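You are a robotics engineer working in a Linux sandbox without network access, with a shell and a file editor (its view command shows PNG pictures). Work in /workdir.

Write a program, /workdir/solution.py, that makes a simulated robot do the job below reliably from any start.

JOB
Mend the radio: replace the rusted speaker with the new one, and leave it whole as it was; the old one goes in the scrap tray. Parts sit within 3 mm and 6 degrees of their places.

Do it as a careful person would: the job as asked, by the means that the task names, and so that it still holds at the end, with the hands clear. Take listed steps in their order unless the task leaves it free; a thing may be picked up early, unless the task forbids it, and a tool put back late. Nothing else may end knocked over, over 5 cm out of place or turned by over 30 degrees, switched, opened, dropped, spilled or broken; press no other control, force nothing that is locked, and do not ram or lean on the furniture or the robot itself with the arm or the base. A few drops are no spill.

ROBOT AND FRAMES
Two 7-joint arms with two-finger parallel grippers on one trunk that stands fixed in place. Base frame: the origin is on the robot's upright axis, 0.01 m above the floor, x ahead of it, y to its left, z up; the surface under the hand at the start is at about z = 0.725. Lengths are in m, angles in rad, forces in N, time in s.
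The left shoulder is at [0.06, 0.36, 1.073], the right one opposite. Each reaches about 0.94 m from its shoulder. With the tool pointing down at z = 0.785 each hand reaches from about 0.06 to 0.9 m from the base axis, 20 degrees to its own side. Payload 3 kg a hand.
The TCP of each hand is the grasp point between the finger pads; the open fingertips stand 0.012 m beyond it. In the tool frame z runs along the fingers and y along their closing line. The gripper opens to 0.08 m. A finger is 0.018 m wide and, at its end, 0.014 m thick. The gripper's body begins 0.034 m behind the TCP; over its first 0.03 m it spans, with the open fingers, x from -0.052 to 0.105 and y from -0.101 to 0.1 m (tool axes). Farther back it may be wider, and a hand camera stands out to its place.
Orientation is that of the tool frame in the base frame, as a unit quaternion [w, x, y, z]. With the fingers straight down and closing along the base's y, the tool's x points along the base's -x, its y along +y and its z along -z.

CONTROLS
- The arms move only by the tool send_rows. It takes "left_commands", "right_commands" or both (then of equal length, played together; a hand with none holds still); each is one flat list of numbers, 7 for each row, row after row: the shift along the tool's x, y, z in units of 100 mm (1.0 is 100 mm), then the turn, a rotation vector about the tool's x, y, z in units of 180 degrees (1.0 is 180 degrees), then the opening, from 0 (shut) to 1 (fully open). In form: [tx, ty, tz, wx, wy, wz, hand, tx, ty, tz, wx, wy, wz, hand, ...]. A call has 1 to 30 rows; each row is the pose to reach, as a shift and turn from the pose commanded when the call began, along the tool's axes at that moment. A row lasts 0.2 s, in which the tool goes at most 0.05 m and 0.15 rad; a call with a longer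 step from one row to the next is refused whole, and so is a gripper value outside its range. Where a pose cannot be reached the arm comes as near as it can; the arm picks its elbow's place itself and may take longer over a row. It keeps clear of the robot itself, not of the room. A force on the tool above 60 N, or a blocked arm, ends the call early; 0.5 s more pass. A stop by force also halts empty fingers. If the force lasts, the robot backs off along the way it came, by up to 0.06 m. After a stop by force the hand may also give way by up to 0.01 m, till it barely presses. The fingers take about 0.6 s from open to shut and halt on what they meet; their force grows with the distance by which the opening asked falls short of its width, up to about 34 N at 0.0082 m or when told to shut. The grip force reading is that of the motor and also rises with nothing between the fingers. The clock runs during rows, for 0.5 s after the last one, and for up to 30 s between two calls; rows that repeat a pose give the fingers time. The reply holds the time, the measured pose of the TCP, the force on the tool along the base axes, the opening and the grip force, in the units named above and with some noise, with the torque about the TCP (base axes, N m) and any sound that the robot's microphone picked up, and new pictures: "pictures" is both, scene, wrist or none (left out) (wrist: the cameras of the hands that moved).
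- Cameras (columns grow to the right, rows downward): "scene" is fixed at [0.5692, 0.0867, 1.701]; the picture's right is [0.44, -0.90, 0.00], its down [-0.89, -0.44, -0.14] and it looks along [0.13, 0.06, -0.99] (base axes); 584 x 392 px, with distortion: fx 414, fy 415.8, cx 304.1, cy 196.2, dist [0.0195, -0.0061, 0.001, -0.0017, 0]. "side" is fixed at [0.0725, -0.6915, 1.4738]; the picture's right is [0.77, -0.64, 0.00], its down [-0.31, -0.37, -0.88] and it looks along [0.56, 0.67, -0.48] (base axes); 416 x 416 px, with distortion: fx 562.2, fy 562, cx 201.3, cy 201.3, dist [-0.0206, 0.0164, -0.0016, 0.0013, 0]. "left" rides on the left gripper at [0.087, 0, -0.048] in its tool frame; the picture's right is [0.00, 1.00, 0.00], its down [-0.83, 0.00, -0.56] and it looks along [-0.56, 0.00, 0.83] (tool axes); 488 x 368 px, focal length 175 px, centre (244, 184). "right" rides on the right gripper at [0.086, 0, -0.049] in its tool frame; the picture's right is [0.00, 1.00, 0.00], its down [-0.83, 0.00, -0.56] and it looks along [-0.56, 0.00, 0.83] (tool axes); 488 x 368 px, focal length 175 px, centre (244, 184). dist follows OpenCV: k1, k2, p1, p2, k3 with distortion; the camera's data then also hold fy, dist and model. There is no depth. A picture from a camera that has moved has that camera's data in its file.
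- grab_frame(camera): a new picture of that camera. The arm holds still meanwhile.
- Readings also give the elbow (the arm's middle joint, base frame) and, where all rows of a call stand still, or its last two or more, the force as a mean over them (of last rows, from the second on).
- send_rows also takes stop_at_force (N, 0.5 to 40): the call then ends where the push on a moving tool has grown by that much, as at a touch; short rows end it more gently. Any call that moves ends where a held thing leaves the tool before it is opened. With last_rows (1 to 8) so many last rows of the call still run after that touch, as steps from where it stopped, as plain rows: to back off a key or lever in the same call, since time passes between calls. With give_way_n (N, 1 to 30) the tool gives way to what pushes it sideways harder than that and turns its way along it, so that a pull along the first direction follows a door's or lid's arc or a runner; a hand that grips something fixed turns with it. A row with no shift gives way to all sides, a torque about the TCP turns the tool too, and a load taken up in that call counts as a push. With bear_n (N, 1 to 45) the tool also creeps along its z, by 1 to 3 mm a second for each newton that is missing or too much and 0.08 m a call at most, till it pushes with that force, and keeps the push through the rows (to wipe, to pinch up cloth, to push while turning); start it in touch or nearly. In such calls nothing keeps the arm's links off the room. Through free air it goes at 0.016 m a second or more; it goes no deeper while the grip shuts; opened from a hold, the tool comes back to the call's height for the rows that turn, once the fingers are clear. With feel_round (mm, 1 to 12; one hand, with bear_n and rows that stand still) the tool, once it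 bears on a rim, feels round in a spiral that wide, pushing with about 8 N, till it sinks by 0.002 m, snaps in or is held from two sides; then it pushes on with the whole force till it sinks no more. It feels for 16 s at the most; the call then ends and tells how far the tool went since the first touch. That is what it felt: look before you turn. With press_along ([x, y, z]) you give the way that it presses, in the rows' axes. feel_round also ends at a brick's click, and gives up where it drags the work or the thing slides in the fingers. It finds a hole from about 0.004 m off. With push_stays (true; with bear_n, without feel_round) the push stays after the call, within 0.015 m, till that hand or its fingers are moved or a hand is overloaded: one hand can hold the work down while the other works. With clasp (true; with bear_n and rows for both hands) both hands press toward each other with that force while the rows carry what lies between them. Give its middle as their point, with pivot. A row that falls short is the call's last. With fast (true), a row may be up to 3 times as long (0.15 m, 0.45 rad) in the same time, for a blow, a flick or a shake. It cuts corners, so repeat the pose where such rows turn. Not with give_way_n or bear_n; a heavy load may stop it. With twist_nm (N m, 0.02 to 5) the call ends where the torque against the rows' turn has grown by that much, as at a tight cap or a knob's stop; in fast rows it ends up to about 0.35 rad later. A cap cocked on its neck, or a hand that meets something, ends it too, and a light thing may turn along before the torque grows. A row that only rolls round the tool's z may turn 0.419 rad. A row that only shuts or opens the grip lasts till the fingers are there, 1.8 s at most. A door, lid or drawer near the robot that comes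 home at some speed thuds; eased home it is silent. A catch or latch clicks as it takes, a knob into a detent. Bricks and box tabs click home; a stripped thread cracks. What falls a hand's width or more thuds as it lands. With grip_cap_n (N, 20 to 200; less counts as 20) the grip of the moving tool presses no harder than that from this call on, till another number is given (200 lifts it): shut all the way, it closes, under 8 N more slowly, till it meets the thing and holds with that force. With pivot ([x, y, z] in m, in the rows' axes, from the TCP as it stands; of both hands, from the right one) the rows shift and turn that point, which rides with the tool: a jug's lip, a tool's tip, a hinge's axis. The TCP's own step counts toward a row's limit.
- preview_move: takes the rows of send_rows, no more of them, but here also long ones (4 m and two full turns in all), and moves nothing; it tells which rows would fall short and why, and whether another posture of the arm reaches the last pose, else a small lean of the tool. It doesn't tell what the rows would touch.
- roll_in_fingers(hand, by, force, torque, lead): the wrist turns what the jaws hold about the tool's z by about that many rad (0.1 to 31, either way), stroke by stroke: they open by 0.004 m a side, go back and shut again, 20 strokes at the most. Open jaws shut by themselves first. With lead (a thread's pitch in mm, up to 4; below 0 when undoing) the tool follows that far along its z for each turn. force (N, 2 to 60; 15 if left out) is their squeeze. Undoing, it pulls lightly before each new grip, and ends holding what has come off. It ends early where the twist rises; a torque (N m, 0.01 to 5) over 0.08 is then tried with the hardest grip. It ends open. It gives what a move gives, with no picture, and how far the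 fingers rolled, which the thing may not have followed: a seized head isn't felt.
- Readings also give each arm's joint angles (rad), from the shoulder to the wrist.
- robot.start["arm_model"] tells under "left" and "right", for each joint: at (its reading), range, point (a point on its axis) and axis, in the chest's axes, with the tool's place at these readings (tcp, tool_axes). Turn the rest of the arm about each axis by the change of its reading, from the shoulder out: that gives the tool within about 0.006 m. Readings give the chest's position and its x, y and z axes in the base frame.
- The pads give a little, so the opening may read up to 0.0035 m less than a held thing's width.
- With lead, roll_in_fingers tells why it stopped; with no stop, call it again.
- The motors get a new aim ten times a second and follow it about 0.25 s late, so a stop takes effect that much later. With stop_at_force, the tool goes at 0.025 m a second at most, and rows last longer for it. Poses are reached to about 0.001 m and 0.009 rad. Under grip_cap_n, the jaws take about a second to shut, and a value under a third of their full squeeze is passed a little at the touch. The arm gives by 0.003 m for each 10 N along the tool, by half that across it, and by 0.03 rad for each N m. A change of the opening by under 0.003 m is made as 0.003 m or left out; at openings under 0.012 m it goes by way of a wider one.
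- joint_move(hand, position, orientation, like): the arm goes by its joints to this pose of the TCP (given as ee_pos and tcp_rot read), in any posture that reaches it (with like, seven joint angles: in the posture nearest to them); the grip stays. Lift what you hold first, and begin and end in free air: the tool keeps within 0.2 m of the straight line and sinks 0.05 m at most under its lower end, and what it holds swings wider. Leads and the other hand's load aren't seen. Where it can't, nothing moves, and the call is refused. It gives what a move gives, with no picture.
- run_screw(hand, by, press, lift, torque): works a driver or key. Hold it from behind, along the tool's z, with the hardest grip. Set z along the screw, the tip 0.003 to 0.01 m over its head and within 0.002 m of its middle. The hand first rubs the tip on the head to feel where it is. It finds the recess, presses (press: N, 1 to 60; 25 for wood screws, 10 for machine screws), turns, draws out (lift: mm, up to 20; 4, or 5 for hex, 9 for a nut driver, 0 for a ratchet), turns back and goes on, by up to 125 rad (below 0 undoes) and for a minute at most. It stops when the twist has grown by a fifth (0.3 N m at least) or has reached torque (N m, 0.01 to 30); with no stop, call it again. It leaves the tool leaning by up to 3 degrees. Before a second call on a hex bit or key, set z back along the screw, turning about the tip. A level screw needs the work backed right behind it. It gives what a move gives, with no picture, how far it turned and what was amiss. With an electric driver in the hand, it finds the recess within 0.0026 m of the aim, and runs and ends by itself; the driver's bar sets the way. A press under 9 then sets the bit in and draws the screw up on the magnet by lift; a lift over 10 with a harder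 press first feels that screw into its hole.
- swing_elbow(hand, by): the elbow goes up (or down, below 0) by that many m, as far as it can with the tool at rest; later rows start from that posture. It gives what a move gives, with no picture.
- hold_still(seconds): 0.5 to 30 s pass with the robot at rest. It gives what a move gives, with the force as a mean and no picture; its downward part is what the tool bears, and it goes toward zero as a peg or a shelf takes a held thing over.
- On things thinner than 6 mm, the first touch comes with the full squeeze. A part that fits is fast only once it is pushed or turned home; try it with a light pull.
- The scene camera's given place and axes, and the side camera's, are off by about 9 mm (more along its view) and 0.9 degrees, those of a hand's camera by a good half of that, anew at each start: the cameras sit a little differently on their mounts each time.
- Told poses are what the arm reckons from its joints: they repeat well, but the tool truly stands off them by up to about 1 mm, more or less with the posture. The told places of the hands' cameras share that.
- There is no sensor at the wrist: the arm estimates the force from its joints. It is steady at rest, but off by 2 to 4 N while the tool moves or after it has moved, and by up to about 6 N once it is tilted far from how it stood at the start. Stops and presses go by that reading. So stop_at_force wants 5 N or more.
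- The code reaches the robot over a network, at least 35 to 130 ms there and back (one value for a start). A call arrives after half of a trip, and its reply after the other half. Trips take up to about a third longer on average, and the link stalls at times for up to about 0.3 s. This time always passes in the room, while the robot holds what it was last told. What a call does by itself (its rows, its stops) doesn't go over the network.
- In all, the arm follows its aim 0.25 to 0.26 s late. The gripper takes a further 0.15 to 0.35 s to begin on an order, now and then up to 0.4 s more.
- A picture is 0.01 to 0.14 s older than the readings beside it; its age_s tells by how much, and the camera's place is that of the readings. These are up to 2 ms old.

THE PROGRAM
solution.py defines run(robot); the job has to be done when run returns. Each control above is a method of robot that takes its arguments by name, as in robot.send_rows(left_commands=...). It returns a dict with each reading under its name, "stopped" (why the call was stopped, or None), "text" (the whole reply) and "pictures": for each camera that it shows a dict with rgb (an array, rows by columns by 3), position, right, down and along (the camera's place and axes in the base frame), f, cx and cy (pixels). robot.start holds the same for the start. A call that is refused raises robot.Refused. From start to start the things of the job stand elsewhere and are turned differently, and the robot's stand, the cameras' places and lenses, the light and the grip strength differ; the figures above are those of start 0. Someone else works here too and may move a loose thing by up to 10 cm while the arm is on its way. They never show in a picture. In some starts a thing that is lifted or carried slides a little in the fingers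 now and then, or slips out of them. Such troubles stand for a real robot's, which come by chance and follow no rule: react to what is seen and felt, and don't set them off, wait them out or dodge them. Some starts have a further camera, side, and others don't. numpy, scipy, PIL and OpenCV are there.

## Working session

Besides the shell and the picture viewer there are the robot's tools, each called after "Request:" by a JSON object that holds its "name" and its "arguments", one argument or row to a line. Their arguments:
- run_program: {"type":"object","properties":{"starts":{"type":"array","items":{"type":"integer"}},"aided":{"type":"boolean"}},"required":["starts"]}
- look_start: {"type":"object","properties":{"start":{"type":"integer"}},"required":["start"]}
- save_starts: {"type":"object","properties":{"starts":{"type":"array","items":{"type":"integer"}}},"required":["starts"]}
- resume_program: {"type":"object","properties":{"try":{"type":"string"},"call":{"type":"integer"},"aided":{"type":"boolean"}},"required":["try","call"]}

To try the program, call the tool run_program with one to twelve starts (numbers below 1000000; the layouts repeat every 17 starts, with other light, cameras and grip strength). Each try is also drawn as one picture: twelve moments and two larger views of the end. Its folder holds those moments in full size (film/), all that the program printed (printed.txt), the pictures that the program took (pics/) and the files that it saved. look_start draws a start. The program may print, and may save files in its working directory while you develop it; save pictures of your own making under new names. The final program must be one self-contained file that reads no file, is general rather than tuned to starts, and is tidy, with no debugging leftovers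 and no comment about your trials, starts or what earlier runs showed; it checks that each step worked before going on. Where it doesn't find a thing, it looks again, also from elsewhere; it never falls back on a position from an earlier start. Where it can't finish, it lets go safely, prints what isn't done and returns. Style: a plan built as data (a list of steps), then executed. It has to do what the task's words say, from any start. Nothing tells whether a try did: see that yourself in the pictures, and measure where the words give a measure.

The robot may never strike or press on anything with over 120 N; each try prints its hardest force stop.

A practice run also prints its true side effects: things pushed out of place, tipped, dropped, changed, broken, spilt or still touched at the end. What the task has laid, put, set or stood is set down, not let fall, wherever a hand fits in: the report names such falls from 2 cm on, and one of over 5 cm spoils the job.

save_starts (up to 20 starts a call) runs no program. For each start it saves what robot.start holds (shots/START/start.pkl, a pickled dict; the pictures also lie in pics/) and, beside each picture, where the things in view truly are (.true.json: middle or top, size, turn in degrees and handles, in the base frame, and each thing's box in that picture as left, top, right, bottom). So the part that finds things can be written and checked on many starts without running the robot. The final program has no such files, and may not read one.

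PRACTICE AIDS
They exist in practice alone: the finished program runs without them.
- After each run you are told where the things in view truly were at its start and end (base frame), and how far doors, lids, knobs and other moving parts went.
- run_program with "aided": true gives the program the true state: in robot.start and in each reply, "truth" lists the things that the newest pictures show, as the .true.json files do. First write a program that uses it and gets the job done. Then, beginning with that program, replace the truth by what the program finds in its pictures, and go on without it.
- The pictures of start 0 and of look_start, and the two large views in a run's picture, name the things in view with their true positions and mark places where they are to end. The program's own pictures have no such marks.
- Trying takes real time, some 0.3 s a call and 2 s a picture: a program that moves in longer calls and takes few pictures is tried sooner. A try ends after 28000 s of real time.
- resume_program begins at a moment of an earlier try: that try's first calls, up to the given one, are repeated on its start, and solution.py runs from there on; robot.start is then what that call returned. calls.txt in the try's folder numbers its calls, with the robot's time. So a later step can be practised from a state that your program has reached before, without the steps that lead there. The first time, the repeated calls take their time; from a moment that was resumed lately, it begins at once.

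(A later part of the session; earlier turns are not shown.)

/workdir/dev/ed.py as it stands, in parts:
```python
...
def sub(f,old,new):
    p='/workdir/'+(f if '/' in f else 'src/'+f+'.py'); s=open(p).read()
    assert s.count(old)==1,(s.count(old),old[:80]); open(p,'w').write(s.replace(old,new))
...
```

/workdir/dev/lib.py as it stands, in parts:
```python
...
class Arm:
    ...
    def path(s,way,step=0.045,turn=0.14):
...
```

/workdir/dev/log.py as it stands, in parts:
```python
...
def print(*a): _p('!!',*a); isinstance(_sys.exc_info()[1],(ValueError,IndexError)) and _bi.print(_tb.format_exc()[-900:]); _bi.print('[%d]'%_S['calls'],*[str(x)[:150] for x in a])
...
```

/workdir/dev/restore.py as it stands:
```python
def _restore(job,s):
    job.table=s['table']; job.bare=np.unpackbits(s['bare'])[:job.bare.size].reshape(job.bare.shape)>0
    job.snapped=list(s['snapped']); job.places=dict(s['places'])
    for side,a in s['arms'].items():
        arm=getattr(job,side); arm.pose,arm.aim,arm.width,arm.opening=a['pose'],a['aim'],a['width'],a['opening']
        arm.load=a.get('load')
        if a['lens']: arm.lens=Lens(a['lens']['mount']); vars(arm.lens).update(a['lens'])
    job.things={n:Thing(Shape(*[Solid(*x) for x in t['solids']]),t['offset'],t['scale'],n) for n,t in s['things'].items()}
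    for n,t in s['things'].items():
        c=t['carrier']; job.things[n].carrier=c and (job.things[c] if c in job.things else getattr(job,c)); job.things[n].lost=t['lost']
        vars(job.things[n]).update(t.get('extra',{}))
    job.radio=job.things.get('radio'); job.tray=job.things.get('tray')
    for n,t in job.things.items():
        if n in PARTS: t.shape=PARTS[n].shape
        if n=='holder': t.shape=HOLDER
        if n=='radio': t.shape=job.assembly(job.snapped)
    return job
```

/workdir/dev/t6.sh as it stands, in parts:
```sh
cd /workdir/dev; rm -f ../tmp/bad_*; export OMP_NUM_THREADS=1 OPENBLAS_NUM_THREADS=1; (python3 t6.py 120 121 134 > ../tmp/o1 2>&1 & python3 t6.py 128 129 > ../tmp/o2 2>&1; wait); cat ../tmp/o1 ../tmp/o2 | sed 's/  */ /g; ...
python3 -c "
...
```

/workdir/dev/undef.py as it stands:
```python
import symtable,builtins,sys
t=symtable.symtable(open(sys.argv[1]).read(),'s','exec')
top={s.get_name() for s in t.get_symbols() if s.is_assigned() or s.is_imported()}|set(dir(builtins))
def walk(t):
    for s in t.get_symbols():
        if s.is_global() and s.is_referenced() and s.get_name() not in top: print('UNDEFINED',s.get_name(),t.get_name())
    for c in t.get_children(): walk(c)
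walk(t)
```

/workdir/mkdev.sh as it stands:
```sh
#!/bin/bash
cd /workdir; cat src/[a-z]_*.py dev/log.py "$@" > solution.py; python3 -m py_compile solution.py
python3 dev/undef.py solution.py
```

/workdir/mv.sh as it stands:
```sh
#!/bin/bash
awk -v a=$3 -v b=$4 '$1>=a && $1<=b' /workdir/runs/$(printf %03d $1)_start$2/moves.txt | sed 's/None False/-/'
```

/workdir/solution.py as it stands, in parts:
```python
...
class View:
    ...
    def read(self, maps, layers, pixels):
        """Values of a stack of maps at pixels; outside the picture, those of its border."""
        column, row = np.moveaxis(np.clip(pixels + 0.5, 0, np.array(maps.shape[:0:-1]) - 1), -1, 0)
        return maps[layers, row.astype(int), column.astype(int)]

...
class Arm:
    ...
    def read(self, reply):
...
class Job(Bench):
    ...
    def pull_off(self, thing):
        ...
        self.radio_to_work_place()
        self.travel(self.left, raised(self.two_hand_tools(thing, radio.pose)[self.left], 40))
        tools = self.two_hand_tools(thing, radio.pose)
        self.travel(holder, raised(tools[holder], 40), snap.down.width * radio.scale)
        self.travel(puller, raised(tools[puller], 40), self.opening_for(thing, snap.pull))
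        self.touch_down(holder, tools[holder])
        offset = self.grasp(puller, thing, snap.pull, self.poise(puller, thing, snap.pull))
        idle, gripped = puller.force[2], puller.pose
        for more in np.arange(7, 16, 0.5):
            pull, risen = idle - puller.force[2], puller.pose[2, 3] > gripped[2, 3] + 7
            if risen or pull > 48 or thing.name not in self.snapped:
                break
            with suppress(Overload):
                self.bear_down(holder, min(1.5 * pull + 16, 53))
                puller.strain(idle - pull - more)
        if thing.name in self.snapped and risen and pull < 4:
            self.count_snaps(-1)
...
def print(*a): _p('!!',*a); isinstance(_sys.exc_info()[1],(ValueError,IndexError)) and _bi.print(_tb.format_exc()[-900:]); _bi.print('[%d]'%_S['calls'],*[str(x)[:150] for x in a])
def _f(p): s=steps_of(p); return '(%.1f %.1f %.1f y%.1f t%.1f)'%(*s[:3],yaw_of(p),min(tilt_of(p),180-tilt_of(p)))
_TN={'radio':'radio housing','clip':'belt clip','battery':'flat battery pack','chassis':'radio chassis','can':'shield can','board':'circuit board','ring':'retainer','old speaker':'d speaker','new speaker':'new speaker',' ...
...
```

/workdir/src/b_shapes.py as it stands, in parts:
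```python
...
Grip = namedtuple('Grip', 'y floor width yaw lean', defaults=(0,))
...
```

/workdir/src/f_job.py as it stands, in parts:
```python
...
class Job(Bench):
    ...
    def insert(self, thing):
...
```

```bash
cd /workdir && cat src/b_shapes.py
```

```text
# The radio's frame: x across it, y toward the antenna, z up from under the middle of its cavity.
# These are its proportions; its size is measured.
HOUSING = Shape(
    box(30.5, 70.5, (0.5, 3), 'black'),
    box((-31.6, -30), (-71.4, 73), (0, 38.4), 'black', 1.2),
    box((30, 31.6), (-71.4, 73), (0, 38.4), 'black', 1.2),
    box(31.6, (-71.4, -70), (0, 38.4), 'black', 1.2),
    box(31.7, (69.7, 91.3), (0, 51.8), 'black', 3),
    box(5.8, (76.7, 84.6), (51.8, 59), 'black', 0.6),
    box((12.5, 24.7), (103, 178), (20.6, 32.8), 'black', 6),
    box((-27, -13), (84, 111), (19.7, 33.7), 'black', 7),
    box((-8.5, 4), (85, 110), (20.5, 33), 'black', 6),
    box((-34.4, -31), (-0.1, 30), (24.6, 34.3), 'orange', 0.7),
    box(19.9, (18.3, 56), (6.4, 8.4), 'silver'),
    box((-31.7, -31.6), (-56.8, -15.5), (23.7, 33.2), 'silver'))
FITTINGS = Shape(  # inside the housing; they hardly show, but fingers would meet them
    box(22, (-53.3, -9.3), (3, 8), 'black'),
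    *[box(30, y, (3, 17), 'black') for y in ((-70, -63.5), (63.5, 70))],
    *[box(x, y, (3, 31.8), 'black') for x in ((-30, -23.6), (23.6, 30)) for y in ((-70, -62), (62, 70))])
CLIP = Shape(
    box(13.05, (-55.7, 35.5), (0, 2.8), 'orange', 0.5),
    box(13.1, (35.5, 55.7), (0, 11.8), 'orange', 1),
    box(6.6, (40.8, 50.2), (-0.05, 0.05), 'any'))
BATTERY = Shape(
    box(28.6, 43.75, (1.7, 15.5), 'grey'),
    box(26.9, 42.05, (0, 17.2), 'grey'),
    box(3.8, (-33.5, -8.5), (17.1, 17.25), 'silver'))
CHASSIS = Shape(
    box(29.15, 68.8, (0, 3), 'silver', 0.4),
    box(14, (20.2, 57.2), (1, 20), 'silver', 1.5))
CAN = Shape(
    box(14.2, 17.2, (9.4, 11.3), 'brass', 0.9),
    *[box(x, 17.2, (0, 9.5), 'brass', 0.9) for x in ((-14.2, -11.3), (11.3, 14.2))],
    *[box(14.2, y, (0, 9.5), 'brass', 0.9) for y in ((-17.2, -14.4), (14.4, 17.2))],
    box(11.35, 14.45, (-0.05, 0.05), 'any'))
BOARD = Shape(
    box(28.4, 61, (0, 2), 'green'),
    box(22.4, 68.2, (0, 2), 'green'),
    box(11.15, 14.3, (1, 10.7), 'black', 0.8),
    box((-12.3, -2.5), (-45.3, -35.7), (1.9, 2.05), 'black'),
    box((6.3, 14.5), (-46.3, -38.7), (1.9, 2.05), 'black'),
    box((-1.7, 12.7), (39.3, 53.2), (1.9, 2.05), 'black'))
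RING = Shape(
    drum(20.4, (0, 1.8), 'silver', 0.3),
    drum(15.05, (1.8, 9.6), 'silver', 0.3),
    drum(11.7, (-0.05, 9.65), 'any'))
COLLAR = Shape(drum(15.05, (9.5, 9.6), 'silver', 0.3))  # the ring's upper edge
NEW_SPEAKER, OLD_SPEAKER = (Shape(drum(20.3, (0, 4), colour), drum(11, (4, 12.5), colour))
                            for colour in ('silver', 'rust'))
HOLDER = Shape(
    box(45.1, 107.3, (-8, 0), 'blue', 1),
    box((-44.5, -32.9), 50.4, (0, 13.9), 'blue', 1),
    box((32.9, 44.5), 50.4, (0, 13.9), 'blue', 1),
    box(25.3, (-84.5, -72.4), (0, 6.1), 'blue', 1),
    box(25.3, (92.4, 104.8), (0, 6.1), 'blue', 1),
    box(12.5, 130, (-7.9, -5), 'any'))

# One finger in the tool's frame, y counted from its pad: what it hides, and its sharp edges.
FINGER = Shape(
    box(10, (-1, 15.5), (-8, 10), 'hand'),
    box(10, (7, 22), (-15, -5), 'hand'),
    box(10, (10, 28), (-23, -14), 'hand'),
    box(12, (6, 32), (-40, -22), 'hand'))
PALM = Shape(box(18, 100, (-70, -35), 'hand'))
FINGER_EDGES = [
    ((9, 9.1, -5), (9, 9.1, 7.5)), ((9, 14, -5), (9, 14, 7.5)), ((9, 1, 9), (9, 13, 9)),
    ((-9, 1, -5.9), (-9, 7, -5.9)), ((-7, 8.4, -5.9), (7, 8.4, -5.9)),
    ((9, 16.4, -8), (9, 25.1, -21)), ((-9, 8.6, -8), (-9, 15.35, -21))]
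FINGER_WHITE = [(11.5, -3), (11.5, 0), (11.5, 3), (11.5, 6), (15, -10), (18, -14), (20, -17)]
CAMERA_PLACE, CAMERA_ELEVATION = np.array([87, 0, -48]), 56

TABLE_HEIGHT = 733  # a first guess
FARTHEST = 950  # no hand gets at what lies farther ahead
TRAY_FLOOR, TRAY_RIM, HOLDER_FLOOR = 4, 22, 8
LEDGE_DISTANCE = 32.2  # from the speaker's middle
LOOKOUTS = np.array([(740, 600), (750, 420), (750, 240), (740, 60), (700, -120)])


def tray_shape(a, b):
    walls = [(a, (b - 4, b)), (a, (-b, 4 - b)), ((a - 4, a), b), ((-a, 4 - a), b)]
    return Shape(box(a, b, (0, TRAY_FLOOR), 'red'), *[box(x, y, (0, TRAY_RIM), 'red') for x, y in walls])


# y: where along the thing; floor: the height on it that the fingertips stay above; yaw: the tool's.
Grip = namedtuple('Grip', 'y floor width yaw lean', defaults=(0,))
# A snap fit is pulled by one hand's grip while the other's fingers, so far apart, hold the radio down.
Snap = namedtuple('Snap', 'puller pull down')
# home: y and z in the radio; entry: how far above that its guides begin;
# grips: the first is the one to fit it with; base: the loose part under it; hugs: it fits round that.
Part = namedtuple('Part', 'shape home entry grips snap base hugs', defaults=(None, None, False))

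# To either side of the talk button; the first is nearer to where the radio balances.
RADIO_GRIPS = [Grip(-12.5, 22, 64, -90, 6), Grip(42, 23, 64, -90)]
PARTS = {
    'clip': Part(CLIP, (35.3, 52), 7, [Grip(45.6, 3, 20.2, 0), Grip(45.6, 2, 26.2, -90)],
                 Snap('left', Grip(46, 1, 26.2, -90, 40), Grip(50, 38.4, 57, 90, 26))),
    'battery': Part(BATTERY, (-24.6, 34.7), 17, [Grip(0, 5, 58, -90)],
                    Snap('right', Grip(34, 4.7, 58, 90, 41), Grip(35, 51.8, 0, -90, 40))),
    'chassis': Part(CHASSIS, (0, 31.8), 7, [Grip(30.5, 7.2, 28, -90), Grip(38.7, 5, 37, 0)],
                    Snap('left', Grip(49, 7, 28, -90, 36), Grip(16.5, 38.4, 57, 90, 36)), base='can'),
    'can': Part(CAN, (0, 19), 9, [Grip(0, 2.5, 34.2, 0), Grip(0, 1, 28.2, -90)], base='board', hugs=True),
    'board': Part(BOARD, (0, 17), 22, [Grip(0, 3, 28.2, 0), Grip(0, 3, 22.3, -90)], base='ring'),
    'ring': Part(RING, (-31.3, 7), 9, [Grip(0, 1.8, 30, 0)], base='new speaker', hugs=True),
    'old speaker': Part(OLD_SPEAKER, (-31.3, 3), 5, [Grip(0, 4, 21.7, 0)]),
    'new speaker': Part(NEW_SPEAKER, (-31.3, 3), 5, [Grip(0, 4, 21.7, 0)]),
}
SNAP_FITS = ['chassis', 'battery', 'clip']  # from the inside out
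```

```bash
cd /workdir && ./mv.sh 49 208 113 123 | cut -c1-200; echo; ./mv.sh 48 215 114 124 | cut -c1-200; for f in runs/05*/log.txt runs/06*/log.txt; do grep -H "POP battery" $f; done | awk '$NF<-25' | sed 's/  */ /g'
```

```text
113 right strain 1 - aim (686.5 98.5 807.8 y84.0 t34.8) pose (685.3 98.1 799.5 y84.1 t34.6) F 5 1 -17.0 w 57.3 j 0.2 1.0 0.5
114 left strain 2 - aim (683.9 130.8 790.2 y-95.9 t40.0) pose (688.3 130.8 809.7 y-95.7 t40.2) F -4 -0 45.4 w 0.0 j -0.5 1.0 0.8
115 right strain 1 - aim (687.3 98.6 810.9 y84.0 t34.8) pose (685.3 98.1 799.5 y83.9 t34.6) F 5 1 -22.0 w 57.3 j 0.2 1.0 0.5
116 left strain 2 - aim (683.2 130.7 787.7 y-95.9 t40.0) pose (688.2 130.8 809.7 y-95.9 t40.3) F -3 -1 49.0 w 0.0 j -0.5 1.0 0.8
117 left strain 1 - aim (682.8 130.6 786.3 y-95.9 t40.0) pose (688.2 130.8 809.7 y-95.9 t40.3) F -4 1 52.2 w 0.0 j -0.5 1.0 0.8
118 right strain 1 - aim (688.1 98.9 814.1 y84.0 t34.8) pose (685.3 98.1 799.5 y83.9 t34.6) F 5 2 -27.7 w 57.3 j 0.2 1.0 0.5
119 right strain 1 - aim (688.9 99.1 817.6 y84.0 t34.8) pose (685.4 98.2 799.8 y84.0 t34.4) F 1 -2 -33.2 w 57.3 j 0.2 1.0 0.5
121 right pull_off 1 - aim (685.6 98.2 801.7 y83.9 t34.7) pose (686.1 98.3 800.4 y83.9 t34.8) F 3 2 -0.5 w 57.3 j 0.2 1.0 0.5
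122 left pull_off 7 - aim (690.2 153.0 838.1 y-95.9 t40.1) pose (690.0 153.7 837.8 y-95.7 t40.2) F -0 0 0.1 w 0.0 j -0.6 0.9 0.9
123 left stand_by 10 - aim (620.0 480.0 963.0 y-45.0 t0.0) pose (619.9 480.0 962.7 y-45.0 t0.1) F 1 -2 -0.3 w 0.0 j -0.7 0.2 0.5

114 right strain 1 - aim (653.1 138.9 801.4 y91.6 t34.9) pose (652.6 138.9 796.0 y91.6 t34.9) F 4 -1 -18.9 w 56.5 j 0.3 1.1 0.5
115 left strain 3 - aim (648.5 170.9 789.6 y-88.5 t40.0) pose (651.5 170.8 806.6 y-88.7 t40.0) F -4 -1 42.3 w 0.0 j -0.7 1.0 0.9
116 right strain 1 - aim (653.7 138.8 804.2 y91.6 t34.9) pose (652.6 139.0 796.0 y91.6 t34.9) F 4 -1 -23.7 w 56.5 j 0.3 1.1 0.5
117 left strain 2 - aim (647.9 170.8 786.9 y-88.5 t40.0) pose (651.5 170.9 806.5 y-88.7 t40.0) F -6 -1 50.4 w 0.0 j -0.7 1.0 0.9
118 right strain 1 - aim (654.4 138.7 807.0 y91.6 t34.9) pose (652.7 139.0 796.0 y91.4 t34.9) F 3 -1 -27.6 w 56.5 j 0.3 1.1 0.5
119 right strain 1 - aim (654.8 138.5 810.3 y91.6 t34.9) pose (652.7 139.0 796.1 y91.4 t35.0) F 7 3 -35.2 w 56.5 j 0.3 1.1 0.5
121 left strain 4 - aim (653.1 171.0 803.2 y-88.6 t40.0) pose (651.5 170.1 806.8 y-88.8 t40.1) F -5 0 15.3 w 0.3 j -0.7 1.0 0.9
122 right strain 1 - aim (653.7 140.3 799.9 y91.5 t34.9) pose (654.0 139.8 796.2 y91.3 t35.3) F 4 -1 -6.4 w 56.5 j 0.2 1.1 0.5
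123 left strain 3 - aim (652.3 171.0 800.1 y-88.6 t40.0) pose (651.7 170.1 806.8 y-88.7 t40.1) F -5 -1 22.4 w 0.3 j -0.7 1.0 0.9
124 right strain 1 - aim (654.4 140.2 803.6 y91.5 t34.9) pose (653.9 139.8 796.4 y91.2 t35.2) F 7 1 -13.3 w 56.5 j 0.2 1.1 0.5
runs/050_start208/log.txt: 26 POP battery -26.1
runs/051_start215/log.txt: 42 POP battery -31.3
runs/054_start230/log.txt: 126 POP battery -32.7
runs/056_start241/log.txt: 126 POP battery -33.9
runs/058_start255/log.txt: 138 POP battery -32.2
runs/058_start258/log.txt: 133 POP battery -27.4
runs/058_start259/log.txt: 135 POP battery -29.8
runs/059_start258/log.txt: 132 POP battery -29.0
runs/065_start271/log.txt: 126 POP battery -25.6
runs/065_start273/log.txt: 130 POP battery -32.3
```

```bash
cd /workdir && cat mkres.sh; cat dev/res.py 2>/dev/null | head -40; grep "STEP" runs/065_start273/log.txt | cut -c1-60 | head -9; grep "radio (" runs/065_start273/log.txt | grep " s " | cut -c1-90; cat dev/ed.py
```

```text
#!/bin/bash
# mkres.sh RUNDIR CALL 'first step' NSTEPS [extra.py]
cd /workdir
python3 - "$@" <<'PY' > tmp/res.py
import sys,base64,zlib
d,c,first,n=sys.argv[1:5]
b=base64.b64encode(zlib.compress(open('runs/%s/s%03d.pkl'%(d,int(c)),'rb').read())).decode()
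print(open('dev/restore.py').read())
print('''
def _run(robot):
    import base64,zlib
    job=_restore(Job(robot),_pk.loads(zlib.decompress(base64.b64decode(%r))))
    k=[describe(s) for s in PLAN].index(%r)
    for step in PLAN[k:k+%s]:
        if not attempt(job,step): return print('FAILED',describe(step))
    print('done')
'''%(b,first,n))
PY
./mkdev.sh tmp/res.py "${@:5}"
   0  == STEP survey t=0 real 0 cpu 0 rss 87 87
  31  == STEP choose places t=47 real 36 cpu 7 rss 282 282
  31  == STEP make handy new speaker t=47 real 36 cpu 7 rss 
  46  == STEP radio to work place t=71 real 51 cpu 8 rss 367
  61  == STEP measure again t=96 real 71 cpu 9 rss 367 318
  69  == STEP take out clip t=106 real 79 cpu 10 rss 367 266
  98  == STEP take out battery t=156 real 119 cpu 11 rss 367
 137  == STEP take out chassis t=214 real 167 cpu 12 rss 367
 165  == STEP take out can t=269 real 211 cpu 13 rss 367 289
  25  radio (810.9 152.3 737.5 y-5.8 t0.0) s 0.9189 lens [-2.42  1.57 -4.68 -0.52 -0.67  0
  69  radio (692.7 88.6 729.5 y-6.2 t0.0) s 0.9200 lens [-2.31  2.09 -5.05 -0.13 -0.77  0.
import re
def sub(f,old,new):
    p='/workdir/'+(f if '/' in f else 'src/'+f+'.py'); s=open(p).read()
    assert s.count(old)==1,(s.count(old),old[:80]); open(p,'w').write(s.replace(old,new))
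def fn(f,name,new):
    """replace a whole function or method by new text"""
    p='/workdir/src/'+f+'.py'; L=open(p).read().split('\n')
    idx=[i for i,l in enumerate(L) if re.match(r'\s*def %s\('%name,l)]; assert len(idx)==1,(name,idx)
    i=idx[0]; ind=len(L[i])-len(L[i].lstrip()); j=i+1
    while j<len(L) and (not L[j].strip() or len(L[j])-len(L[j].lstrip())>ind): j+=1
    k=j
    while not L[j-1].strip(): j-=1
    if new.strip(): L[i:j]=new.strip('\n').split('\n')
    else: L[i:k]=[]
    open(p,'w').write('\n'.join(L))
```

```bash
cd /workdir && ./mkres.sh 065_start273 98 'take out battery' 1 && python3 - <<'E'
s=open('solution.py').read()
s=s.replace("for more in np.arange(7, 16, 0.5):","for more in [7,7.5,8,8.5,9]+[3]*25:")
s=s.replace("'(%.1f %.1f %.1f y%.1f t%.1f)'","'(%.1f %.1f %.2f y%.1f t%.1f)'")
open('solution.py','w').write(s)
E
```

```text
(no output)
```

Request:
{"name": "resume_program", "arguments": {
  "try": "065_start273",
  "call": 98,
  "aided": true
}}

```text
start 273: the program ran to its end; ended at 218 s after 39 calls; force stops 0; side effects: mend case was pushed out of place; picture: runs/066_start273/film.png
truly, at the start (base frame, m): new speaker middle [0.667, 0.008, 0.735], turned -93.0 degrees; radio chassis middle [0.81, 0.152, 0.775], turned -96.0 degrees; flat battery pack middle [0.808, 0.129, 0.776], turned -96.0 degrees; belt clip middle [0.813, 0.184, 0.79], turned -96.0 degrees; scrap tray top [0.732, 0.38, 0.733], turned -96.0 degrees; scrap tray middle [0.732, 0.38, 0.741], turned -96.0 degrees; log book middle [0.587, -0.319, 0.738], turned -92.0 degrees
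truly, at the end (base frame, m): new speaker middle [0.611, 0.064, 0.735], turned -93.0 degrees; radio chassis middle [0.693, 0.089, 0.767], turned -97.0 degrees; flat battery pack middle [0.612, -0.064, 0.737], turned -96.0 degrees; belt clip middle [0.62, 0.183, 0.735], turned -96.0 degrees; scrap tray top [0.732, 0.38, 0.733], turned -96.0 degrees; radio housing middle [0.697, 0.137, 0.756], turned -97.0 degrees; scrap tray middle [0.732, 0.38, 0.741], turned -96.0 degrees; log book middle [0.587, -0.319, 0.738], turned -92.0 degrees; yellow t-shirt middle [0.763, -0.466, 0.734], its own corners (two of the hem, then the upper outer ends) [[1.001, -0.209, 0.731], [0.951, -0.705, 0.731], [0.603, -0.819, 0.732], [0.94, -0.185, 0.732]], the middle of its top edge [0.888, -0.566, 0.735], 61% lying open
[39] done
calls 39 pics 2 sim 218 real 48
```

```bash
cd /workdir && grep "strain\|pull_off" runs/066_start273/moves.txt | sed 's/None False//; s/ y-\?[0-9.]* t[0-9.]*//g; s/ j .*//' | cut -c1-170; grep text runs/066_start273/log.txt | cut -c1-150
```

```text
12 left strain 4  aim (696.4 122.9 786.31) pose (697.1 123.0 791.00) F -3 3 12.9 w 0.0
13 right strain 1  aim (693.8 97.6 782.94) pose (693.5 97.7 780.80) F 2 1 -6.6 w 52.1 | (697.1 123.0 791.10) F -3 3 14
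14 left strain 3  aim (695.9 122.9 781.97) pose (697.2 123.0 791.00) F -5 2 21.8 w 0.0
15 left strain 2  aim (695.1 122.7 780.53) pose (697.1 123.1 791.00) F -3 2 23.8 w 0.0 | (693.6 97.7 780.70) F 2 0 -9
16 right strain 1  aim (694.2 97.4 784.79) pose (693.5 97.8 780.80) F 4 2 -12.6 w 52.1 | (697.0 123.1 791.00) F -4 2 24
17 left strain 3  aim (694.5 122.5 776.82) pose (697.0 123.0 790.90) F -6 3 33.3 w 0.0 | (693.5 97.7 780.70) F 4 3 -13
18 right strain 1  aim (694.7 97.4 787.49) pose (693.6 97.7 780.80) F 3 2 -16.8 w 52.1 | (697.1 123.1 790.90) F -6 3 34
19 left strain 2  aim (693.5 122.2 774.16) pose (697.1 123.0 790.90) F -4 3 38.2 w 0.0 | (693.7 97.7 780.70) F 4 1 -18
20 right strain 1  aim (695.2 97.2 790.08) pose (693.6 97.8 780.90) F 5 2 -22.6 w 52.1 | (697.1 123.1 791.00) F -5 3 39
21 left strain 3  aim (692.7 121.8 770.28) pose (697.1 122.9 790.80) F -8 4 48.0 w 0.0 | (693.6 97.6 780.70) F 5 2 -23
22 right strain 1  aim (695.9 97.0 792.95) pose (693.7 97.7 780.90) F 5 2 -27.9 w 52.1 | (697.2 123.0 791.00) F -8 4 48
23 left strain 2  aim (691.5 121.5 768.67) pose (697.1 122.9 790.90) F -4 4 49.1 w 0.0 | (693.6 97.6 780.90) F 4 1 -28
24 left strain 2  aim (690.8 121.2 767.30) pose (697.1 122.8 790.80) F -5 4 53.8 w 0.0 | (693.6 97.4 780.70) F 5 2 -28
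25 right strain 1  aim (696.5 96.6 793.79) pose (693.6 97.4 780.70) F 5 4 -30.2 w 52.1 | (697.0 122.7 790.80) F -5 4 54
26 right strain 1  aim (697.0 96.3 794.62) pose (696.5 95.8 794.10) F -1 -0 -0.1 w 52.1 | (698.0 123.8 790.80) F -1 3 51
27 right pull_off 1  aim (693.5 97.8 794.28) pose (693.6 98.2 794.70) F -1 -0 -0.9 w 52.1 | (698.0 123.8 790.80) F -1 3 51
28 left pull_off 5  aim (696.8 123.0 793.06) pose (697.0 123.2 792.90) F -2 2 0.3 w 0.0
  26       text: ['heard: pop']
```

```bash
cd /workdir && grep -n -A12 "def two_hand_tools" src/*.py; python3 - <<'E'
import glob,re
import numpy as np
for f in sorted(glob.glob('/workdir/runs/05*/moves.txt')+glob.glob('/workdir/runs/06*/moves.txt')):
    L=open(f).read().split('\n')
    for i,l in enumerate(L):
        if ' right pull_off' in l and 'pull_off' not in L[i-1] and ' right strain' in L[i-1]:
            rows=[x for x in L[i-6:i] if ' right strain' in x and '|' in x]
            def P(x):
                g=re.findall(r'\((-?[\d.]+) (-?[\d.]+) (-?[\d.]+) y(-?[\d.]+)',x); return np.array(g,float)
            if len(rows)<2: continue
            a,b=P(rows[-2]),P(rows[-1])
            yaw=np.radians(a[1,3]-90); ey=np.array([-np.sin(yaw),np.cos(yaw)])
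            w=float(re.search(r' w ([\d.]+)',rows[-1])[1])
            print(f[14:26],'w %.1f gap %.1f'%(w,(a[2,:2]-a[1,:2])@ey),'jump %.1f'%(b[1,2]-a[1,2]),'right dy %.1f'%((b[1,:2]-a[1,:2])@ey),'left d',(b[2,:3]-a[2,:3]).round(1))
E
```

```text
src/f_job.py:299:    def two_hand_tools(self, thing, pose):
src/f_job.py-300-        """Where each hand goes to pull a part off the radio at that pose."""
src/f_job.py-301-        snap = PARTS[thing.name].snap
src/f_job.py-302-        puller, holder = (self.left, self.right)[::1 if snap.puller == 'left' else -1]
src/f_job.py-303-        gap = (PARTS[thing.name].home[0] + snap.pull.y - snap.down.y) * (1 - thing.scale)
src/f_job.py-304-        return {puller: tool_for(thing, snap.pull, pose @ self.home(thing.name)),
src/f_job.py-305-                holder: tool_for(self.radio, snap.down, pose @ at(y=-gap))}
src/f_job.py-306-
src/f_job.py-307-    def press_home(self, thing):
src/f_job.py-308-        """Presses a part that rests on its catch until it snaps in."""
src/f_job.py-309-        arm, part = self.left, PARTS[thing.name]
src/f_job.py-310-        y = 0 if thing.name != 'clip' else part.grips[0].y
src/f_job.py-311-        top = 1e3 - cast(np.array([0, y, 1e3]), np.array([[0, 0, -1]]), [Thing(part.shape, np.eye(4))])[0][0]
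050_start208 w 57.5 gap 25.6 jump 18.3 right dy 0.7 left d [ 0.1  0.  -0.1]
051_start215 w 56.9 gap 24.4 jump 21.8 right dy -0.6 left d [-0.1 -0.5 -0.1]
053_start218 w 59.8 gap 24.8 jump 10.2 right dy -0.3 left d [-0.2 -0.1  0. ]
053_start219 w 53.5 gap 25.8 jump 6.6 right dy -0.3 left d [0. 0. 0.]
053_start220 w 58.8 gap 25.4 jump 6.1 right dy 0.6 left d [ 1.5  0.6 -0.2]
053_start221 w 53.3 gap 25.4 jump 16.6 right dy -1.1 left d [-0.2 -0.1  0. ]
053_start222 w 51.7 gap 25.8 jump 7.8 right dy 0.6 left d [ 0.1  0.  -0.1]
053_start223 w 54.8 gap 25.6 jump 16.5 right dy 0.2 left d [ 0.1  0.1 -0.2]
053_start224 w 55.9 gap 26.1 jump 5.1 right dy -0.9 left d [ 0.1 -0.1 -0.1]
053_start225 w 57.8 gap 25.8 jump 8.4 right dy -0.5 left d [ 0.4  0.  -0.1]
054_start226 w 57.0 gap 25.9 jump 9.2 right dy -0.5 left d [ 0.5 -0.1 -0.3]
054_start227 w 56.0 gap 25.7 jump 14.7 right dy 1.1 left d [0.5 0.4 0. ]
054_start228 w 59.2 gap 26.0 jump 10.0 right dy 0.0 left d [0. 0. 0.]
054_start229 w 56.8 gap 25.6 jump 13.6 right dy -0.3 left d [ 0.2 -0.2 -0.1]
054_start230 w 55.9 gap 25.8 jump 24.2 right dy -1.8 left d [ 0.  -0.1  0. ]
054_start231 w 53.5 gap 25.9 jump 6.5 right dy -0.5 left d [-0.1 -0.1 -0.1]
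054_start232 w 56.6 gap 26.0 jump 6.3 right dy 0.9 left d [ 0.6  0.3 -0.1]
054_start233 w 60.0 gap 25.8 jump 16.0 right dy -0.9 left d [-0.1  0.  -0.1]
055_start227 w 56.0 gap 25.7 jump 12.9 right dy 0.1 left d [-0.1 -0.1 -0.1]
055_start233 w 60.0 gap 26.1 jump 15.6 right dy -0.8 left d [-0.2  0.  -0.4]
055_start234 w 59.6 gap 25.3 jump 16.1 right dy -0.4 left d [ 0.7 -0.5 -0.1]
055_start235 w 60.0 gap 25.8 jump 10.2 right dy -1.6 left d [-0.2 -0.1 -0.1]
055_start236 w 53.6 gap 26.0 jump 9.8 right dy -0.0 left d [0. 0. 0.]
055_start237 w 58.5 gap 26.0 jump 10.0 right dy -0.6 left d [ 0.2 -0.3 -0.1]
055_start238 w 52.9 gap 26.3 jump 4.5 right dy -1.1 left d [ 0.3 -0.1  0. ]
055_start239 w 52.1 gap 25.5 jump 11.2 right dy 0.8 left d [ 0.  -0.1  0. ]
056_start240 w 54.9 gap 26.0 jump 10.6 right dy 0.2 left d [ 0.5 -0.2 -0.1]
056_start241 w 56.2 gap 25.0 jump 19.3 right dy -0.3 left d [0.2 0.  0. ]
056_start242 w 57.6 gap 25.7 jump 9.6 right dy -0.9 left d [ 0.9  0.1 -0.2]
056_start243 w 57.2 gap 25.9 jump 5.6 right dy -2.0 left d [ 0.9  0.1 -0.3]
056_start244 w 56.0 gap 25.3 jump 7.6 right dy 0.6 left d [ 0.1 -0.1 -0.1]
056_start245 w 59.3 gap 25.6 jump 6.3 right dy -1.3 left d [ 0.4  0.2 -0.1]
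056_start246 w 56.9 gap 25.1 jump 10.3 right dy 0.0 left d [ 0.3  0.  -0.1]
056_start247 w 56.1 gap 26.7 jump 5.8 right dy -0.7 left d [0.1 0.  0. ]
057_start246 w 56.9 gap 26.0 jump 5.6 right dy -1.0 left d [ 0.1  0.  -0.1]
057_start248 w 53.8 gap 26.0 jump 9.8 right dy -0.5 left d [0.5 0.  0.1]
057_start249 w 56.6 gap 25.8 jump 9.7 right dy -0.9 left d [ 1.2  0.4 -0.1]
057_start250 w 60.0 gap 25.7 jump 9.0 right dy 0.9 left d [-0.2 -0.1  0. ]
057_start251 w 59.2 gap 25.3 jump 10.0 right dy -0.4 left d [0. 0. 0.]
057_start252 w 59.8 gap 25.2 jump 4.4 right dy 0.1 left d [0. 0. 0.]
057_start253 w 53.5 gap 25.6 jump 9.1 right dy -2.0 left d [ 0.4 -0.1 -0.1]
057_start254 w 58.5 gap 25.7 jump 8.6 right dy -1.4 left d [ 0.3 -0.1 -0.1]
058_start255 w 52.9 gap 25.9 jump 19.2 right dy -0.3 left d [-0.3 -0.2 -0.1]
058_start256 w 52.0 gap 25.8 jump 14.5 right dy 0.8 left d [ 0.1 -0.2 -0.1]
058_start257 w 55.3 gap 26.2 jump 4.7 right dy -0.0 left d [0.3 0.  0. ]
058_start258 w 55.9 gap 26.0 jump 15.2 right dy -1.6 left d [ 0.1  0.  -0.1]
058_start259 w 57.3 gap 25.7 jump 21.6 right dy 0.9 left d [-0.1 -0.6  0. ]
058_start260 w 56.9 gap 26.0 jump 7.4 right dy -0.0 left d [0.3 0.1 0. ]
058_start261 w 56.3 gap 25.9 jump 10.3 right dy 1.2 left d [ 0.1  0.1 -0.1]
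058_start262 w 59.6 gap 25.9 jump 13.9 right dy 1.2 left d [0.5 0.1 0. ]
059_start258 w 55.9 gap 26.1 jump 20.7 right dy 1.5 left d [ 0.2  0.1 -0.1]
059_start263 w 56.6 gap 25.6 jump 16.5 right dy 1.3 left d [ 0.5  0.2 -0.2]
059_start264 w 55.5 gap 26.3 jump 15.4 right dy -0.1 left d [ 0.2  0.  -0.1]
059_start265 w 53.6 gap 24.8 jump 4.5 right dy -1.0 left d [-0.1  0.  -0.1]
059_start266 w 56.6 gap 26.2 jump 9.4 right dy -0.2 left d [ 0.2 -0.1 -0.1]
059_start267 w 60.2 gap 25.3 jump 5.1 right dy 0.5 left d [ 0.3  0.1 -0.1]
059_start268 w 59.2 gap 26.0 jump 11.8 right dy 0.4 left d [ 0.1  0.  -0.1]
059_start269 w 59.8 gap 25.2 jump 5.4 right dy 0.7 left d [0.  0.1 0. ]
065_start267 w 60.2 gap 25.5 jump 4.7 right dy -0.4 left d [ 0.6 -0.4  0.2]
065_start270 w 53.6 gap 25.8 jump 4.4 right dy 0.2 left d [-0.1  0.   0. ]
065_start271 w 58.5 gap 26.0 jump 10.2 right dy -2.9 left d [ 0.3 -0.2  0. ]
065_start272 w 53.4 gap 26.3 jump 8.2 right dy 0.6 left d [ 0.  -0.2 -0.1]
065_start273 w 52.1 gap 26.4 jump 0.1 right dy -0.1 left d [-0.2 -0.1  0.1]
065_start274 w 54.9 gap 25.7 jump 10.5 right dy -0.5 left d [0. 0. 0.]
065_start275 w 56.1 gap 25.9 jump 10.3 right dy -0.4 left d [ 0.4  0.2 -0.1]
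065_start276 w 57.7 gap 25.6 jump 4.4 right dy -0.5 left d [0.2 0.  0. ]
066_start273 w 52.1 gap 25.5 jump 13.4 right dy -1.2 left d [1.  1.1 0. ]
```

```bash
cd /workdir && cat > tmp/e.py <<'E'
import sys; sys.path.insert(0,'/workdir/dev')
from ed import *
sub('b_shapes',"Grip(35, 51.8, 0, -90, 40)","Grip(37.5, 51.8, 0, -90, 44)")
E
python3 tmp/e.py; cat > tmp/x.py <<'E'
PLAN=PLAN[:8]
E
./mkdev.sh tmp/x.py; cat > dev/pops.py <<'E'
import glob,re,sys
import numpy as np
for f in sorted(glob.glob('/workdir/runs/%s*/moves.txt'%sys.argv[1])):
    L=open(f).read().split('\n')
    for i,l in enumerate(L):
        if ' pull_off' in l and 'pull_off' not in L[i-1] and ' strain' in L[i-1]:
            side=l.split()[1]
            rows=[x for x in L[i-6:i] if ' %s strain'%side in x and '|' in x]
            def P(x):
                g=re.findall(r'\((-?[\d.]+) (-?[\d.]+) (-?[\d.]+) y(-?[\d.]+)',x); return np.array(g,float)
            if len(rows)<2: continue
            a,b=P(rows[-2]),P(rows[-1])
            yaw=np.radians(a[1,3]+(-90 if side=='right' else 90)); ey=np.array([-np.sin(yaw),np.cos(yaw)])
            w=float(re.search(r' w ([\d.]+)',rows[-1])[1])
            F=re.findall(r'F (\S+ \S+ \S+)',rows[-2])
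            print(f[14:26],side,'w %.1f gap %.1f'%(w,(a[2,:2]-a[1,:2])@ey),'jump %.1f'%(b[1,2]-a[1,2]),'dy %.1f'%((b[1,:2]-a[1,:2])@ey),'holder d',(b[2,:3]-a[2,:3]).round(1),F)
E
```

```text
(no output)
```

Request:
{"name": "run_program", "arguments": {
  "starts": [273,208,215,230,241,255,258,259],
  "aided": true
}}

```text
start 273: the program ran to its end; ended at 275 s after 165 calls; force stops 1, the hardest at 86 N; side effects: mend case was pushed out of place; picture: runs/067_start273/film.png
truly, at the start (base frame, m): new speaker middle [0.667, 0.008, 0.735], turned -93.0 degrees; radio chassis middle [0.81, 0.152, 0.775], turned -96.0 degrees; flat battery pack middle [0.808, 0.129, 0.776], turned -96.0 degrees; belt clip middle [0.813, 0.184, 0.79], turned -96.0 degrees; scrap tray top [0.732, 0.38, 0.733], turned -96.0 degrees; scrap tray middle [0.732, 0.38, 0.741], turned -96.0 degrees; log book middle [0.587, -0.319, 0.738], turned -92.0 degrees
truly, at the end (base frame, m): new speaker middle [0.602, 0.008, 0.735], turned -93.0 degrees; circuit board middle [0.693, 0.088, 0.75], turned -97.0 degrees; shield can middle [0.692, 0.088, 0.752], turned -96.0 degrees; radio chassis middle [0.66, 0.519, 0.738], turned -96.0 degrees; flat battery pack middle [0.626, -0.088, 0.737], turned -96.0 degrees; belt clip middle [0.626, 0.175, 0.735], turned -95.0 degrees; scrap tray top [0.732, 0.38, 0.733], turned -96.0 degrees; scrap tray middle [0.732, 0.38, 0.741], turned -96.0 degrees; yellow t-shirt middle [0.763, -0.466, 0.734], its own corners (two of the hem, then the upper outer ends) [[1.001, -0.209, 0.731], [0.951, -0.705, 0.731], [0.603, -0.819, 0.732], [0.94, -0.185, 0.732]], the middle of its top edge [0.888, -0.566, 0.735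], 61% lying open; log book middle [0.587, -0.319, 0.738], turned -92.0 degrees
[165] The radio is mended.
calls 165 pics 30 sim 274 real 221

start 208: the program ran to its end; ended at 301 s after 177 calls; force stops 0; side effects: mend case was pushed out of place; picture: runs/067_start208/film.png
truly, at the start (base frame, m): new speaker middle [0.659, 0.029, 0.749], turned -80.0 degrees; radio chassis middle [0.808, 0.168, 0.793], turned -96.0 degrees; flat battery pack middle [0.805, 0.143, 0.794], turned -96.0 degrees; belt clip middle [0.811, 0.203, 0.809], turned -96.0 degrees; scrap tray top [0.73, 0.397, 0.747], turned -96.0 degrees; log book middle [0.584, -0.302, 0.751], turned -92.0 degrees; scrap tray middle [0.73, 0.397, 0.754], turned -96.0 degrees
truly, at the end (base frame, m): new speaker middle [0.644, 0.304, 0.749], turned -80.0 degrees; circuit board middle [0.684, 0.096, 0.765], turned -96.0 degrees; shield can middle [0.684, 0.096, 0.767], turned -96.0 degrees; radio chassis middle [0.684, 0.568, 0.752], turned -96.0 degrees; flat battery pack middle [0.636, -0.063, 0.751], turned -96.0 degrees; belt clip middle [0.645, 0.417, 0.749], turned -97.0 degrees; scrap tray top [0.73, 0.397, 0.747], turned -96.0 degrees; scrap tray middle [0.73, 0.397, 0.754], turned -96.0 degrees; yellow t-shirt middle [0.759, -0.45, 0.747], its own corners (two of the hem, then the upper outer ends) [[0.998, -0.194, 0.744], [0.947, -0.689, 0.744], [0.598, -0.802, 0.745], [0.936, -0.169, 0.745]], the middle of its top edge [0.884, -0.55, 0.748], 61% lying open; log book middle [0.584, -0.302, 0.751], turned -92.0 degrees
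[177] The radio is mended.
calls 177 pics 30 sim 301 real 238

start 215: the program ran to its end; ended at 294 s after 176 calls; force stops 0; side effects: mend case was pushed out of place; picture: runs/067_start215/film.png
truly, at the start (base frame, m): new speaker middle [0.766, 0.021, 0.747], turned -94.0 degrees; radio chassis middle [0.788, 0.271, 0.789], turned -88.0 degrees; flat battery pack middle [0.789, 0.247, 0.791], turned -88.0 degrees; belt clip middle [0.787, 0.306, 0.806], turned -88.0 degrees; scrap tray top [0.681, 0.488, 0.744], turned -88.0 degrees; log book middle [0.629, -0.224, 0.75], turned -84.0 degrees; scrap tray middle [0.681, 0.488, 0.751], turned -88.0 degrees; radio housing middle [0.785, 0.324, 0.777], turned -88.0 degrees
truly, at the end (base frame, m): new speaker middle [0.619, -0.103, 0.747], turned -94.0 degrees; circuit board middle [0.654, 0.136, 0.763], turned -88.0 degrees; shield can middle [0.654, 0.136, 0.764], turned -88.0 degrees; radio chassis middle [0.604, 0.639, 0.75], turned -88.0 degrees; flat battery pack middle [0.732, 0.009, 0.749], turned -88.0 degrees; belt clip middle [0.587, 0.424, 0.746], turned -88.0 degrees; scrap tray top [0.681, 0.488, 0.744], turned -88.0 degrees; scrap tray middle [0.681, 0.488, 0.751], turned -88.0 degrees; log book middle [0.629, -0.224, 0.75], turned -84.0 degrees; yellow t-shirt middle [0.823, -0.347, 0.745], its own corners (two of the hem, then the upper outer ends) [[1.025, -0.061, 0.742], [1.041, -0.559, 0.742], [0.711, -0.718, 0.744], [0.96, -0.045, 0.743]], the middle of its top edge [0.96, -0.43, 0.746], 61% lying open; torch middle [0.85, -0.697, 0.79], turned -88.0 degrees; earpiece case middle [0.93, -0.685, 0.751], turned -88.0 degrees
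[132] UNWIND left [-0.915, 0.279, 0.728] [-0.834, 0.262, 0.644]
[176] The radio is mended.
calls 176 pics 30 sim 294 real 313

start 230: the program ran to its end; ended at 302 s after 174 calls; force stops 0; side effects: mend case was pushed out of place; picture: runs/067_start230/film.png
truly, at the start (base frame, m): new speaker middle [0.715, -0.094, 0.747], turned -84.0 degrees; radio chassis middle [0.816, 0.146, 0.79], turned -98.0 degrees; flat battery pack middle [0.813, 0.122, 0.791], turned -98.0 degrees; belt clip middle [0.821, 0.181, 0.806], turned -98.0 degrees; scrap tray top [0.746, 0.377, 0.745], turned -98.0 degrees; log book middle [0.578, -0.316, 0.75], turned -94.0 degrees; scrap tray middle [0.746, 0.377, 0.753], turned -98.0 degrees
truly, at the end (base frame, m): new speaker middle [0.587, -0.136, 0.747], turned -84.0 degrees; circuit board middle [0.693, 0.088, 0.763], turned -98.0 degrees; shield can middle [0.693, 0.088, 0.765], turned -98.0 degrees; radio chassis middle [0.693, 0.537, 0.751], turned -98.0 degrees; flat battery pack middle [0.668, -0.048, 0.749], turned -98.0 degrees; belt clip middle [0.628, 0.225, 0.747], turned -98.0 degrees; scrap tray top [0.746, 0.377, 0.745], turned -98.0 degrees; scrap tray middle [0.746, 0.377, 0.753], turned -98.0 degrees; yellow t-shirt middle [0.749, -0.469, 0.746], its own corners (two of the hem, then the upper outer ends) [[0.995, -0.221, 0.743], [0.929, -0.714, 0.743], [0.577, -0.817, 0.744], [0.934, -0.194, 0.744]], the middle of its top edge [0.87, -0.574, 0.747], 61% lying open; log book middle [0.578, -0.316, 0.75], turned -94.0 degrees; torch middle [0.718, -0.819, 0.791], turned -98.0 degrees; earpiece case middle [0.798, -0.82, 0.753], turned -98.0 degrees
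[37] still v16 new speaker False e0.00 c0.00 TRUE d[-76.8  16.8   0.1] yaw+0.0 tilt 0
[174] The radio is mended.
calls 174 pics 33 sim 302 real 246

start 241: the program ran to its end; ended at 310 s after 182 calls; force stops 0; side effects: mend case was pushed out of place; picture: runs/067_start241/film.png
truly, at the start (base frame, m): new speaker middle [0.706, -0.091, 0.734], turned -126.0 degrees; radio chassis middle [0.815, 0.115, 0.776], turned -98.0 degrees; flat battery pack middle [0.811, 0.091, 0.778], turned -98.0 degrees; belt clip middle [0.82, 0.15, 0.793], turned -98.0 degrees; scrap tray top [0.748, 0.347, 0.732], turned -98.0 degrees; log book middle [0.57, -0.344, 0.737], turned -94.0 degrees; scrap tray middle [0.748, 0.347, 0.739], turned -98.0 degrees
truly, at the end (base frame, m): new speaker middle [0.613, 0.041, 0.734], turned -126.0 degrees; circuit board middle [0.7, 0.071, 0.75], turned -99.0 degrees; shield can middle [0.7, 0.071, 0.752], turned -99.0 degrees; radio chassis middle [0.684, 0.496, 0.737], turned -98.0 degrees; flat battery pack middle [0.62, -0.056, 0.736], turned -99.0 degrees; belt clip middle [0.628, 0.176, 0.734], turned -98.0 degrees; scrap tray top [0.748, 0.347, 0.732], turned -98.0 degrees; scrap tray middle [0.748, 0.347, 0.739], turned -98.0 degrees; yellow t-shirt middle [0.739, -0.499, 0.732], its own corners (two of the hem, then the upper outer ends) [[0.989, -0.254, 0.729], [0.916, -0.747, 0.729], [0.563, -0.845, 0.73], [0.928, -0.227, 0.73]], the middle of its top edge [0.859, -0.605, 0.734], 61% lying open; log book middle [0.57, -0.344, 0.737], turned -94.0 degrees; torch middle [0.703, -0.849, 0.771], turned -98.0 degrees
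[182] The radio is mended.
calls 182 pics 30 sim 310 real 248

start 255: the program ran to its end; ended at 298 s after 176 calls; force stops 0; side effects: mend case was pushed out of place; picture: runs/067_start255/film.png
truly, at the start (base frame, m): new speaker middle [0.674, 0.047, 0.732], turned -121.0 degrees; radio chassis middle [0.806, 0.1, 0.772], turned -100.0 degrees; flat battery pack middle [0.802, 0.077, 0.774], turned -100.0 degrees; belt clip middle [0.813, 0.133, 0.787], turned -100.0 degrees; scrap tray top [0.748, 0.334, 0.729], turned -100.0 degrees; log book middle [0.546, -0.35, 0.734], turned -96.0 degrees
truly, at the end (base frame, m): new speaker middle [0.62, 0.129, 0.732], turned -117.0 degrees; circuit board middle [0.695, 0.088, 0.747], turned -100.0 degrees; shield can middle [0.694, 0.089, 0.748], turned -100.0 degrees; radio chassis middle [0.684, 0.487, 0.735], turned -100.0 degrees; flat battery pack middle [0.652, -0.047, 0.733], turned -100.0 degrees; belt clip middle [0.627, 0.233, 0.731], turned -100.0 degrees; scrap tray top [0.748, 0.334, 0.729], turned -100.0 degrees; scrap tray middle [0.748, 0.334, 0.736], turned -100.0 degrees; yellow t-shirt middle [0.709, -0.511, 0.73], its own corners (two of the hem, then the upper outer ends) [[0.967, -0.276, 0.727], [0.876, -0.765, 0.727], [0.52, -0.85, 0.728], [0.908, -0.246, 0.728]], the middle of its top edge [0.824, -0.622, 0.731], 61% lying open; log book middle [0.546, -0.35, 0.734], turned -96.0 degrees; radio housing middle [0.703, 0.138, 0.753], turned -100.0 degrees
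[36] still v16 new speaker False e0.00 c-0.01 TRUE d[ 54.7 -83.1  -0.1] yaw+0.0 tilt 0
[176] The radio is mended.
calls 176 pics 33 sim 298 real 246

start 258: the program ran to its end; ended at 296 s after 171 calls; force stops 0; side effects: mend case was pushed out of place; picture: runs/067_start258/film.png
truly, at the start (base frame, m): new speaker middle [0.706, -0.091, 0.734], turned -126.0 degrees; radio chassis middle [0.815, 0.115, 0.776], turned -98.0 degrees; flat battery pack middle [0.811, 0.091, 0.778], turned -98.0 degrees; belt clip middle [0.82, 0.15, 0.793], turned -98.0 degrees; scrap tray top [0.748, 0.347, 0.732], turned -98.0 degrees; log book middle [0.57, -0.344, 0.737], turned -94.0 degrees; scrap tray middle [0.748, 0.347, 0.739], turned -98.0 degrees; radio housing middle [0.821, 0.167, 0.765], turned -98.0 degrees
truly, at the end (base frame, m): new speaker middle [0.619, 0.064, 0.734], turned -126.0 degrees; circuit board middle [0.701, 0.069, 0.75], turned -99.0 degrees; shield can middle [0.701, 0.069, 0.752], turned -99.0 degrees; radio chassis middle [0.7, 0.504, 0.737], turned -98.0 degrees; flat battery pack middle [0.621, -0.065, 0.736], turned -98.0 degrees; belt clip middle [0.628, 0.176, 0.734], turned -98.0 degrees; scrap tray top [0.748, 0.347, 0.732], turned -98.0 degrees; scrap tray middle [0.748, 0.347, 0.739], turned -98.0 degrees; yellow t-shirt middle [0.739, -0.499, 0.732], its own corners (two of the hem, then the upper outer ends) [[0.989, -0.254, 0.729], [0.916, -0.747, 0.729], [0.563, -0.845, 0.73], [0.928, -0.227, 0.73]], the middle of its top edge [0.859, -0.605, 0.734], 61% lying open; log book middle [0.57, -0.344, 0.737], turned -94.0 degrees; torch middle [0.703, -0.849, 0.771], turned -98.0 degrees
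[171] The radio is mended.
calls 171 pics 30 sim 296 real 235

start 259: the program ran to its end; ended at 312 s after 181 calls; force stops 0; side effects: mend case was pushed out of place; picture: runs/067_start259/film.png
truly, at the start (base frame, m): new speaker middle [0.659, 0.029, 0.749], turned -80.0 degrees; radio chassis middle [0.808, 0.168, 0.793], turned -96.0 degrees; flat battery pack middle [0.805, 0.143, 0.794], turned -96.0 degrees; belt clip middle [0.811, 0.203, 0.809], turned -96.0 degrees; scrap tray top [0.73, 0.397, 0.747], turned -96.0 degrees; scrap tray middle [0.73, 0.397, 0.754], turned -96.0 degrees; log book middle [0.584, -0.302, 0.751], turned -92.0 degrees
truly, at the end (base frame, m): new speaker middle [0.653, 0.304, 0.749], turned -80.0 degrees; circuit board middle [0.684, 0.096, 0.765], turned -96.0 degrees; shield can middle [0.684, 0.096, 0.767], turned -96.0 degrees; radio chassis middle [0.684, 0.568, 0.752], turned -96.0 degrees; flat battery pack middle [0.645, -0.072, 0.751], turned -96.0 degrees; belt clip middle [0.645, 0.416, 0.749], turned -96.0 degrees; scrap tray top [0.73, 0.397, 0.747], turned -96.0 degrees; scrap tray middle [0.73, 0.397, 0.754], turned -96.0 degrees; yellow t-shirt middle [0.759, -0.45, 0.747], its own corners (two of the hem, then the upper outer ends) [[0.998, -0.194, 0.744], [0.947, -0.689, 0.744], [0.599, -0.802, 0.745], [0.936, -0.169, 0.745]], the middle of its top edge [0.884, -0.55, 0.748], 61% lying open; log book middle [0.584, -0.302, 0.751], turned -92.0 degrees
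[181] The radio is mended.
calls 181 pics 31 sim 312 real 249
```

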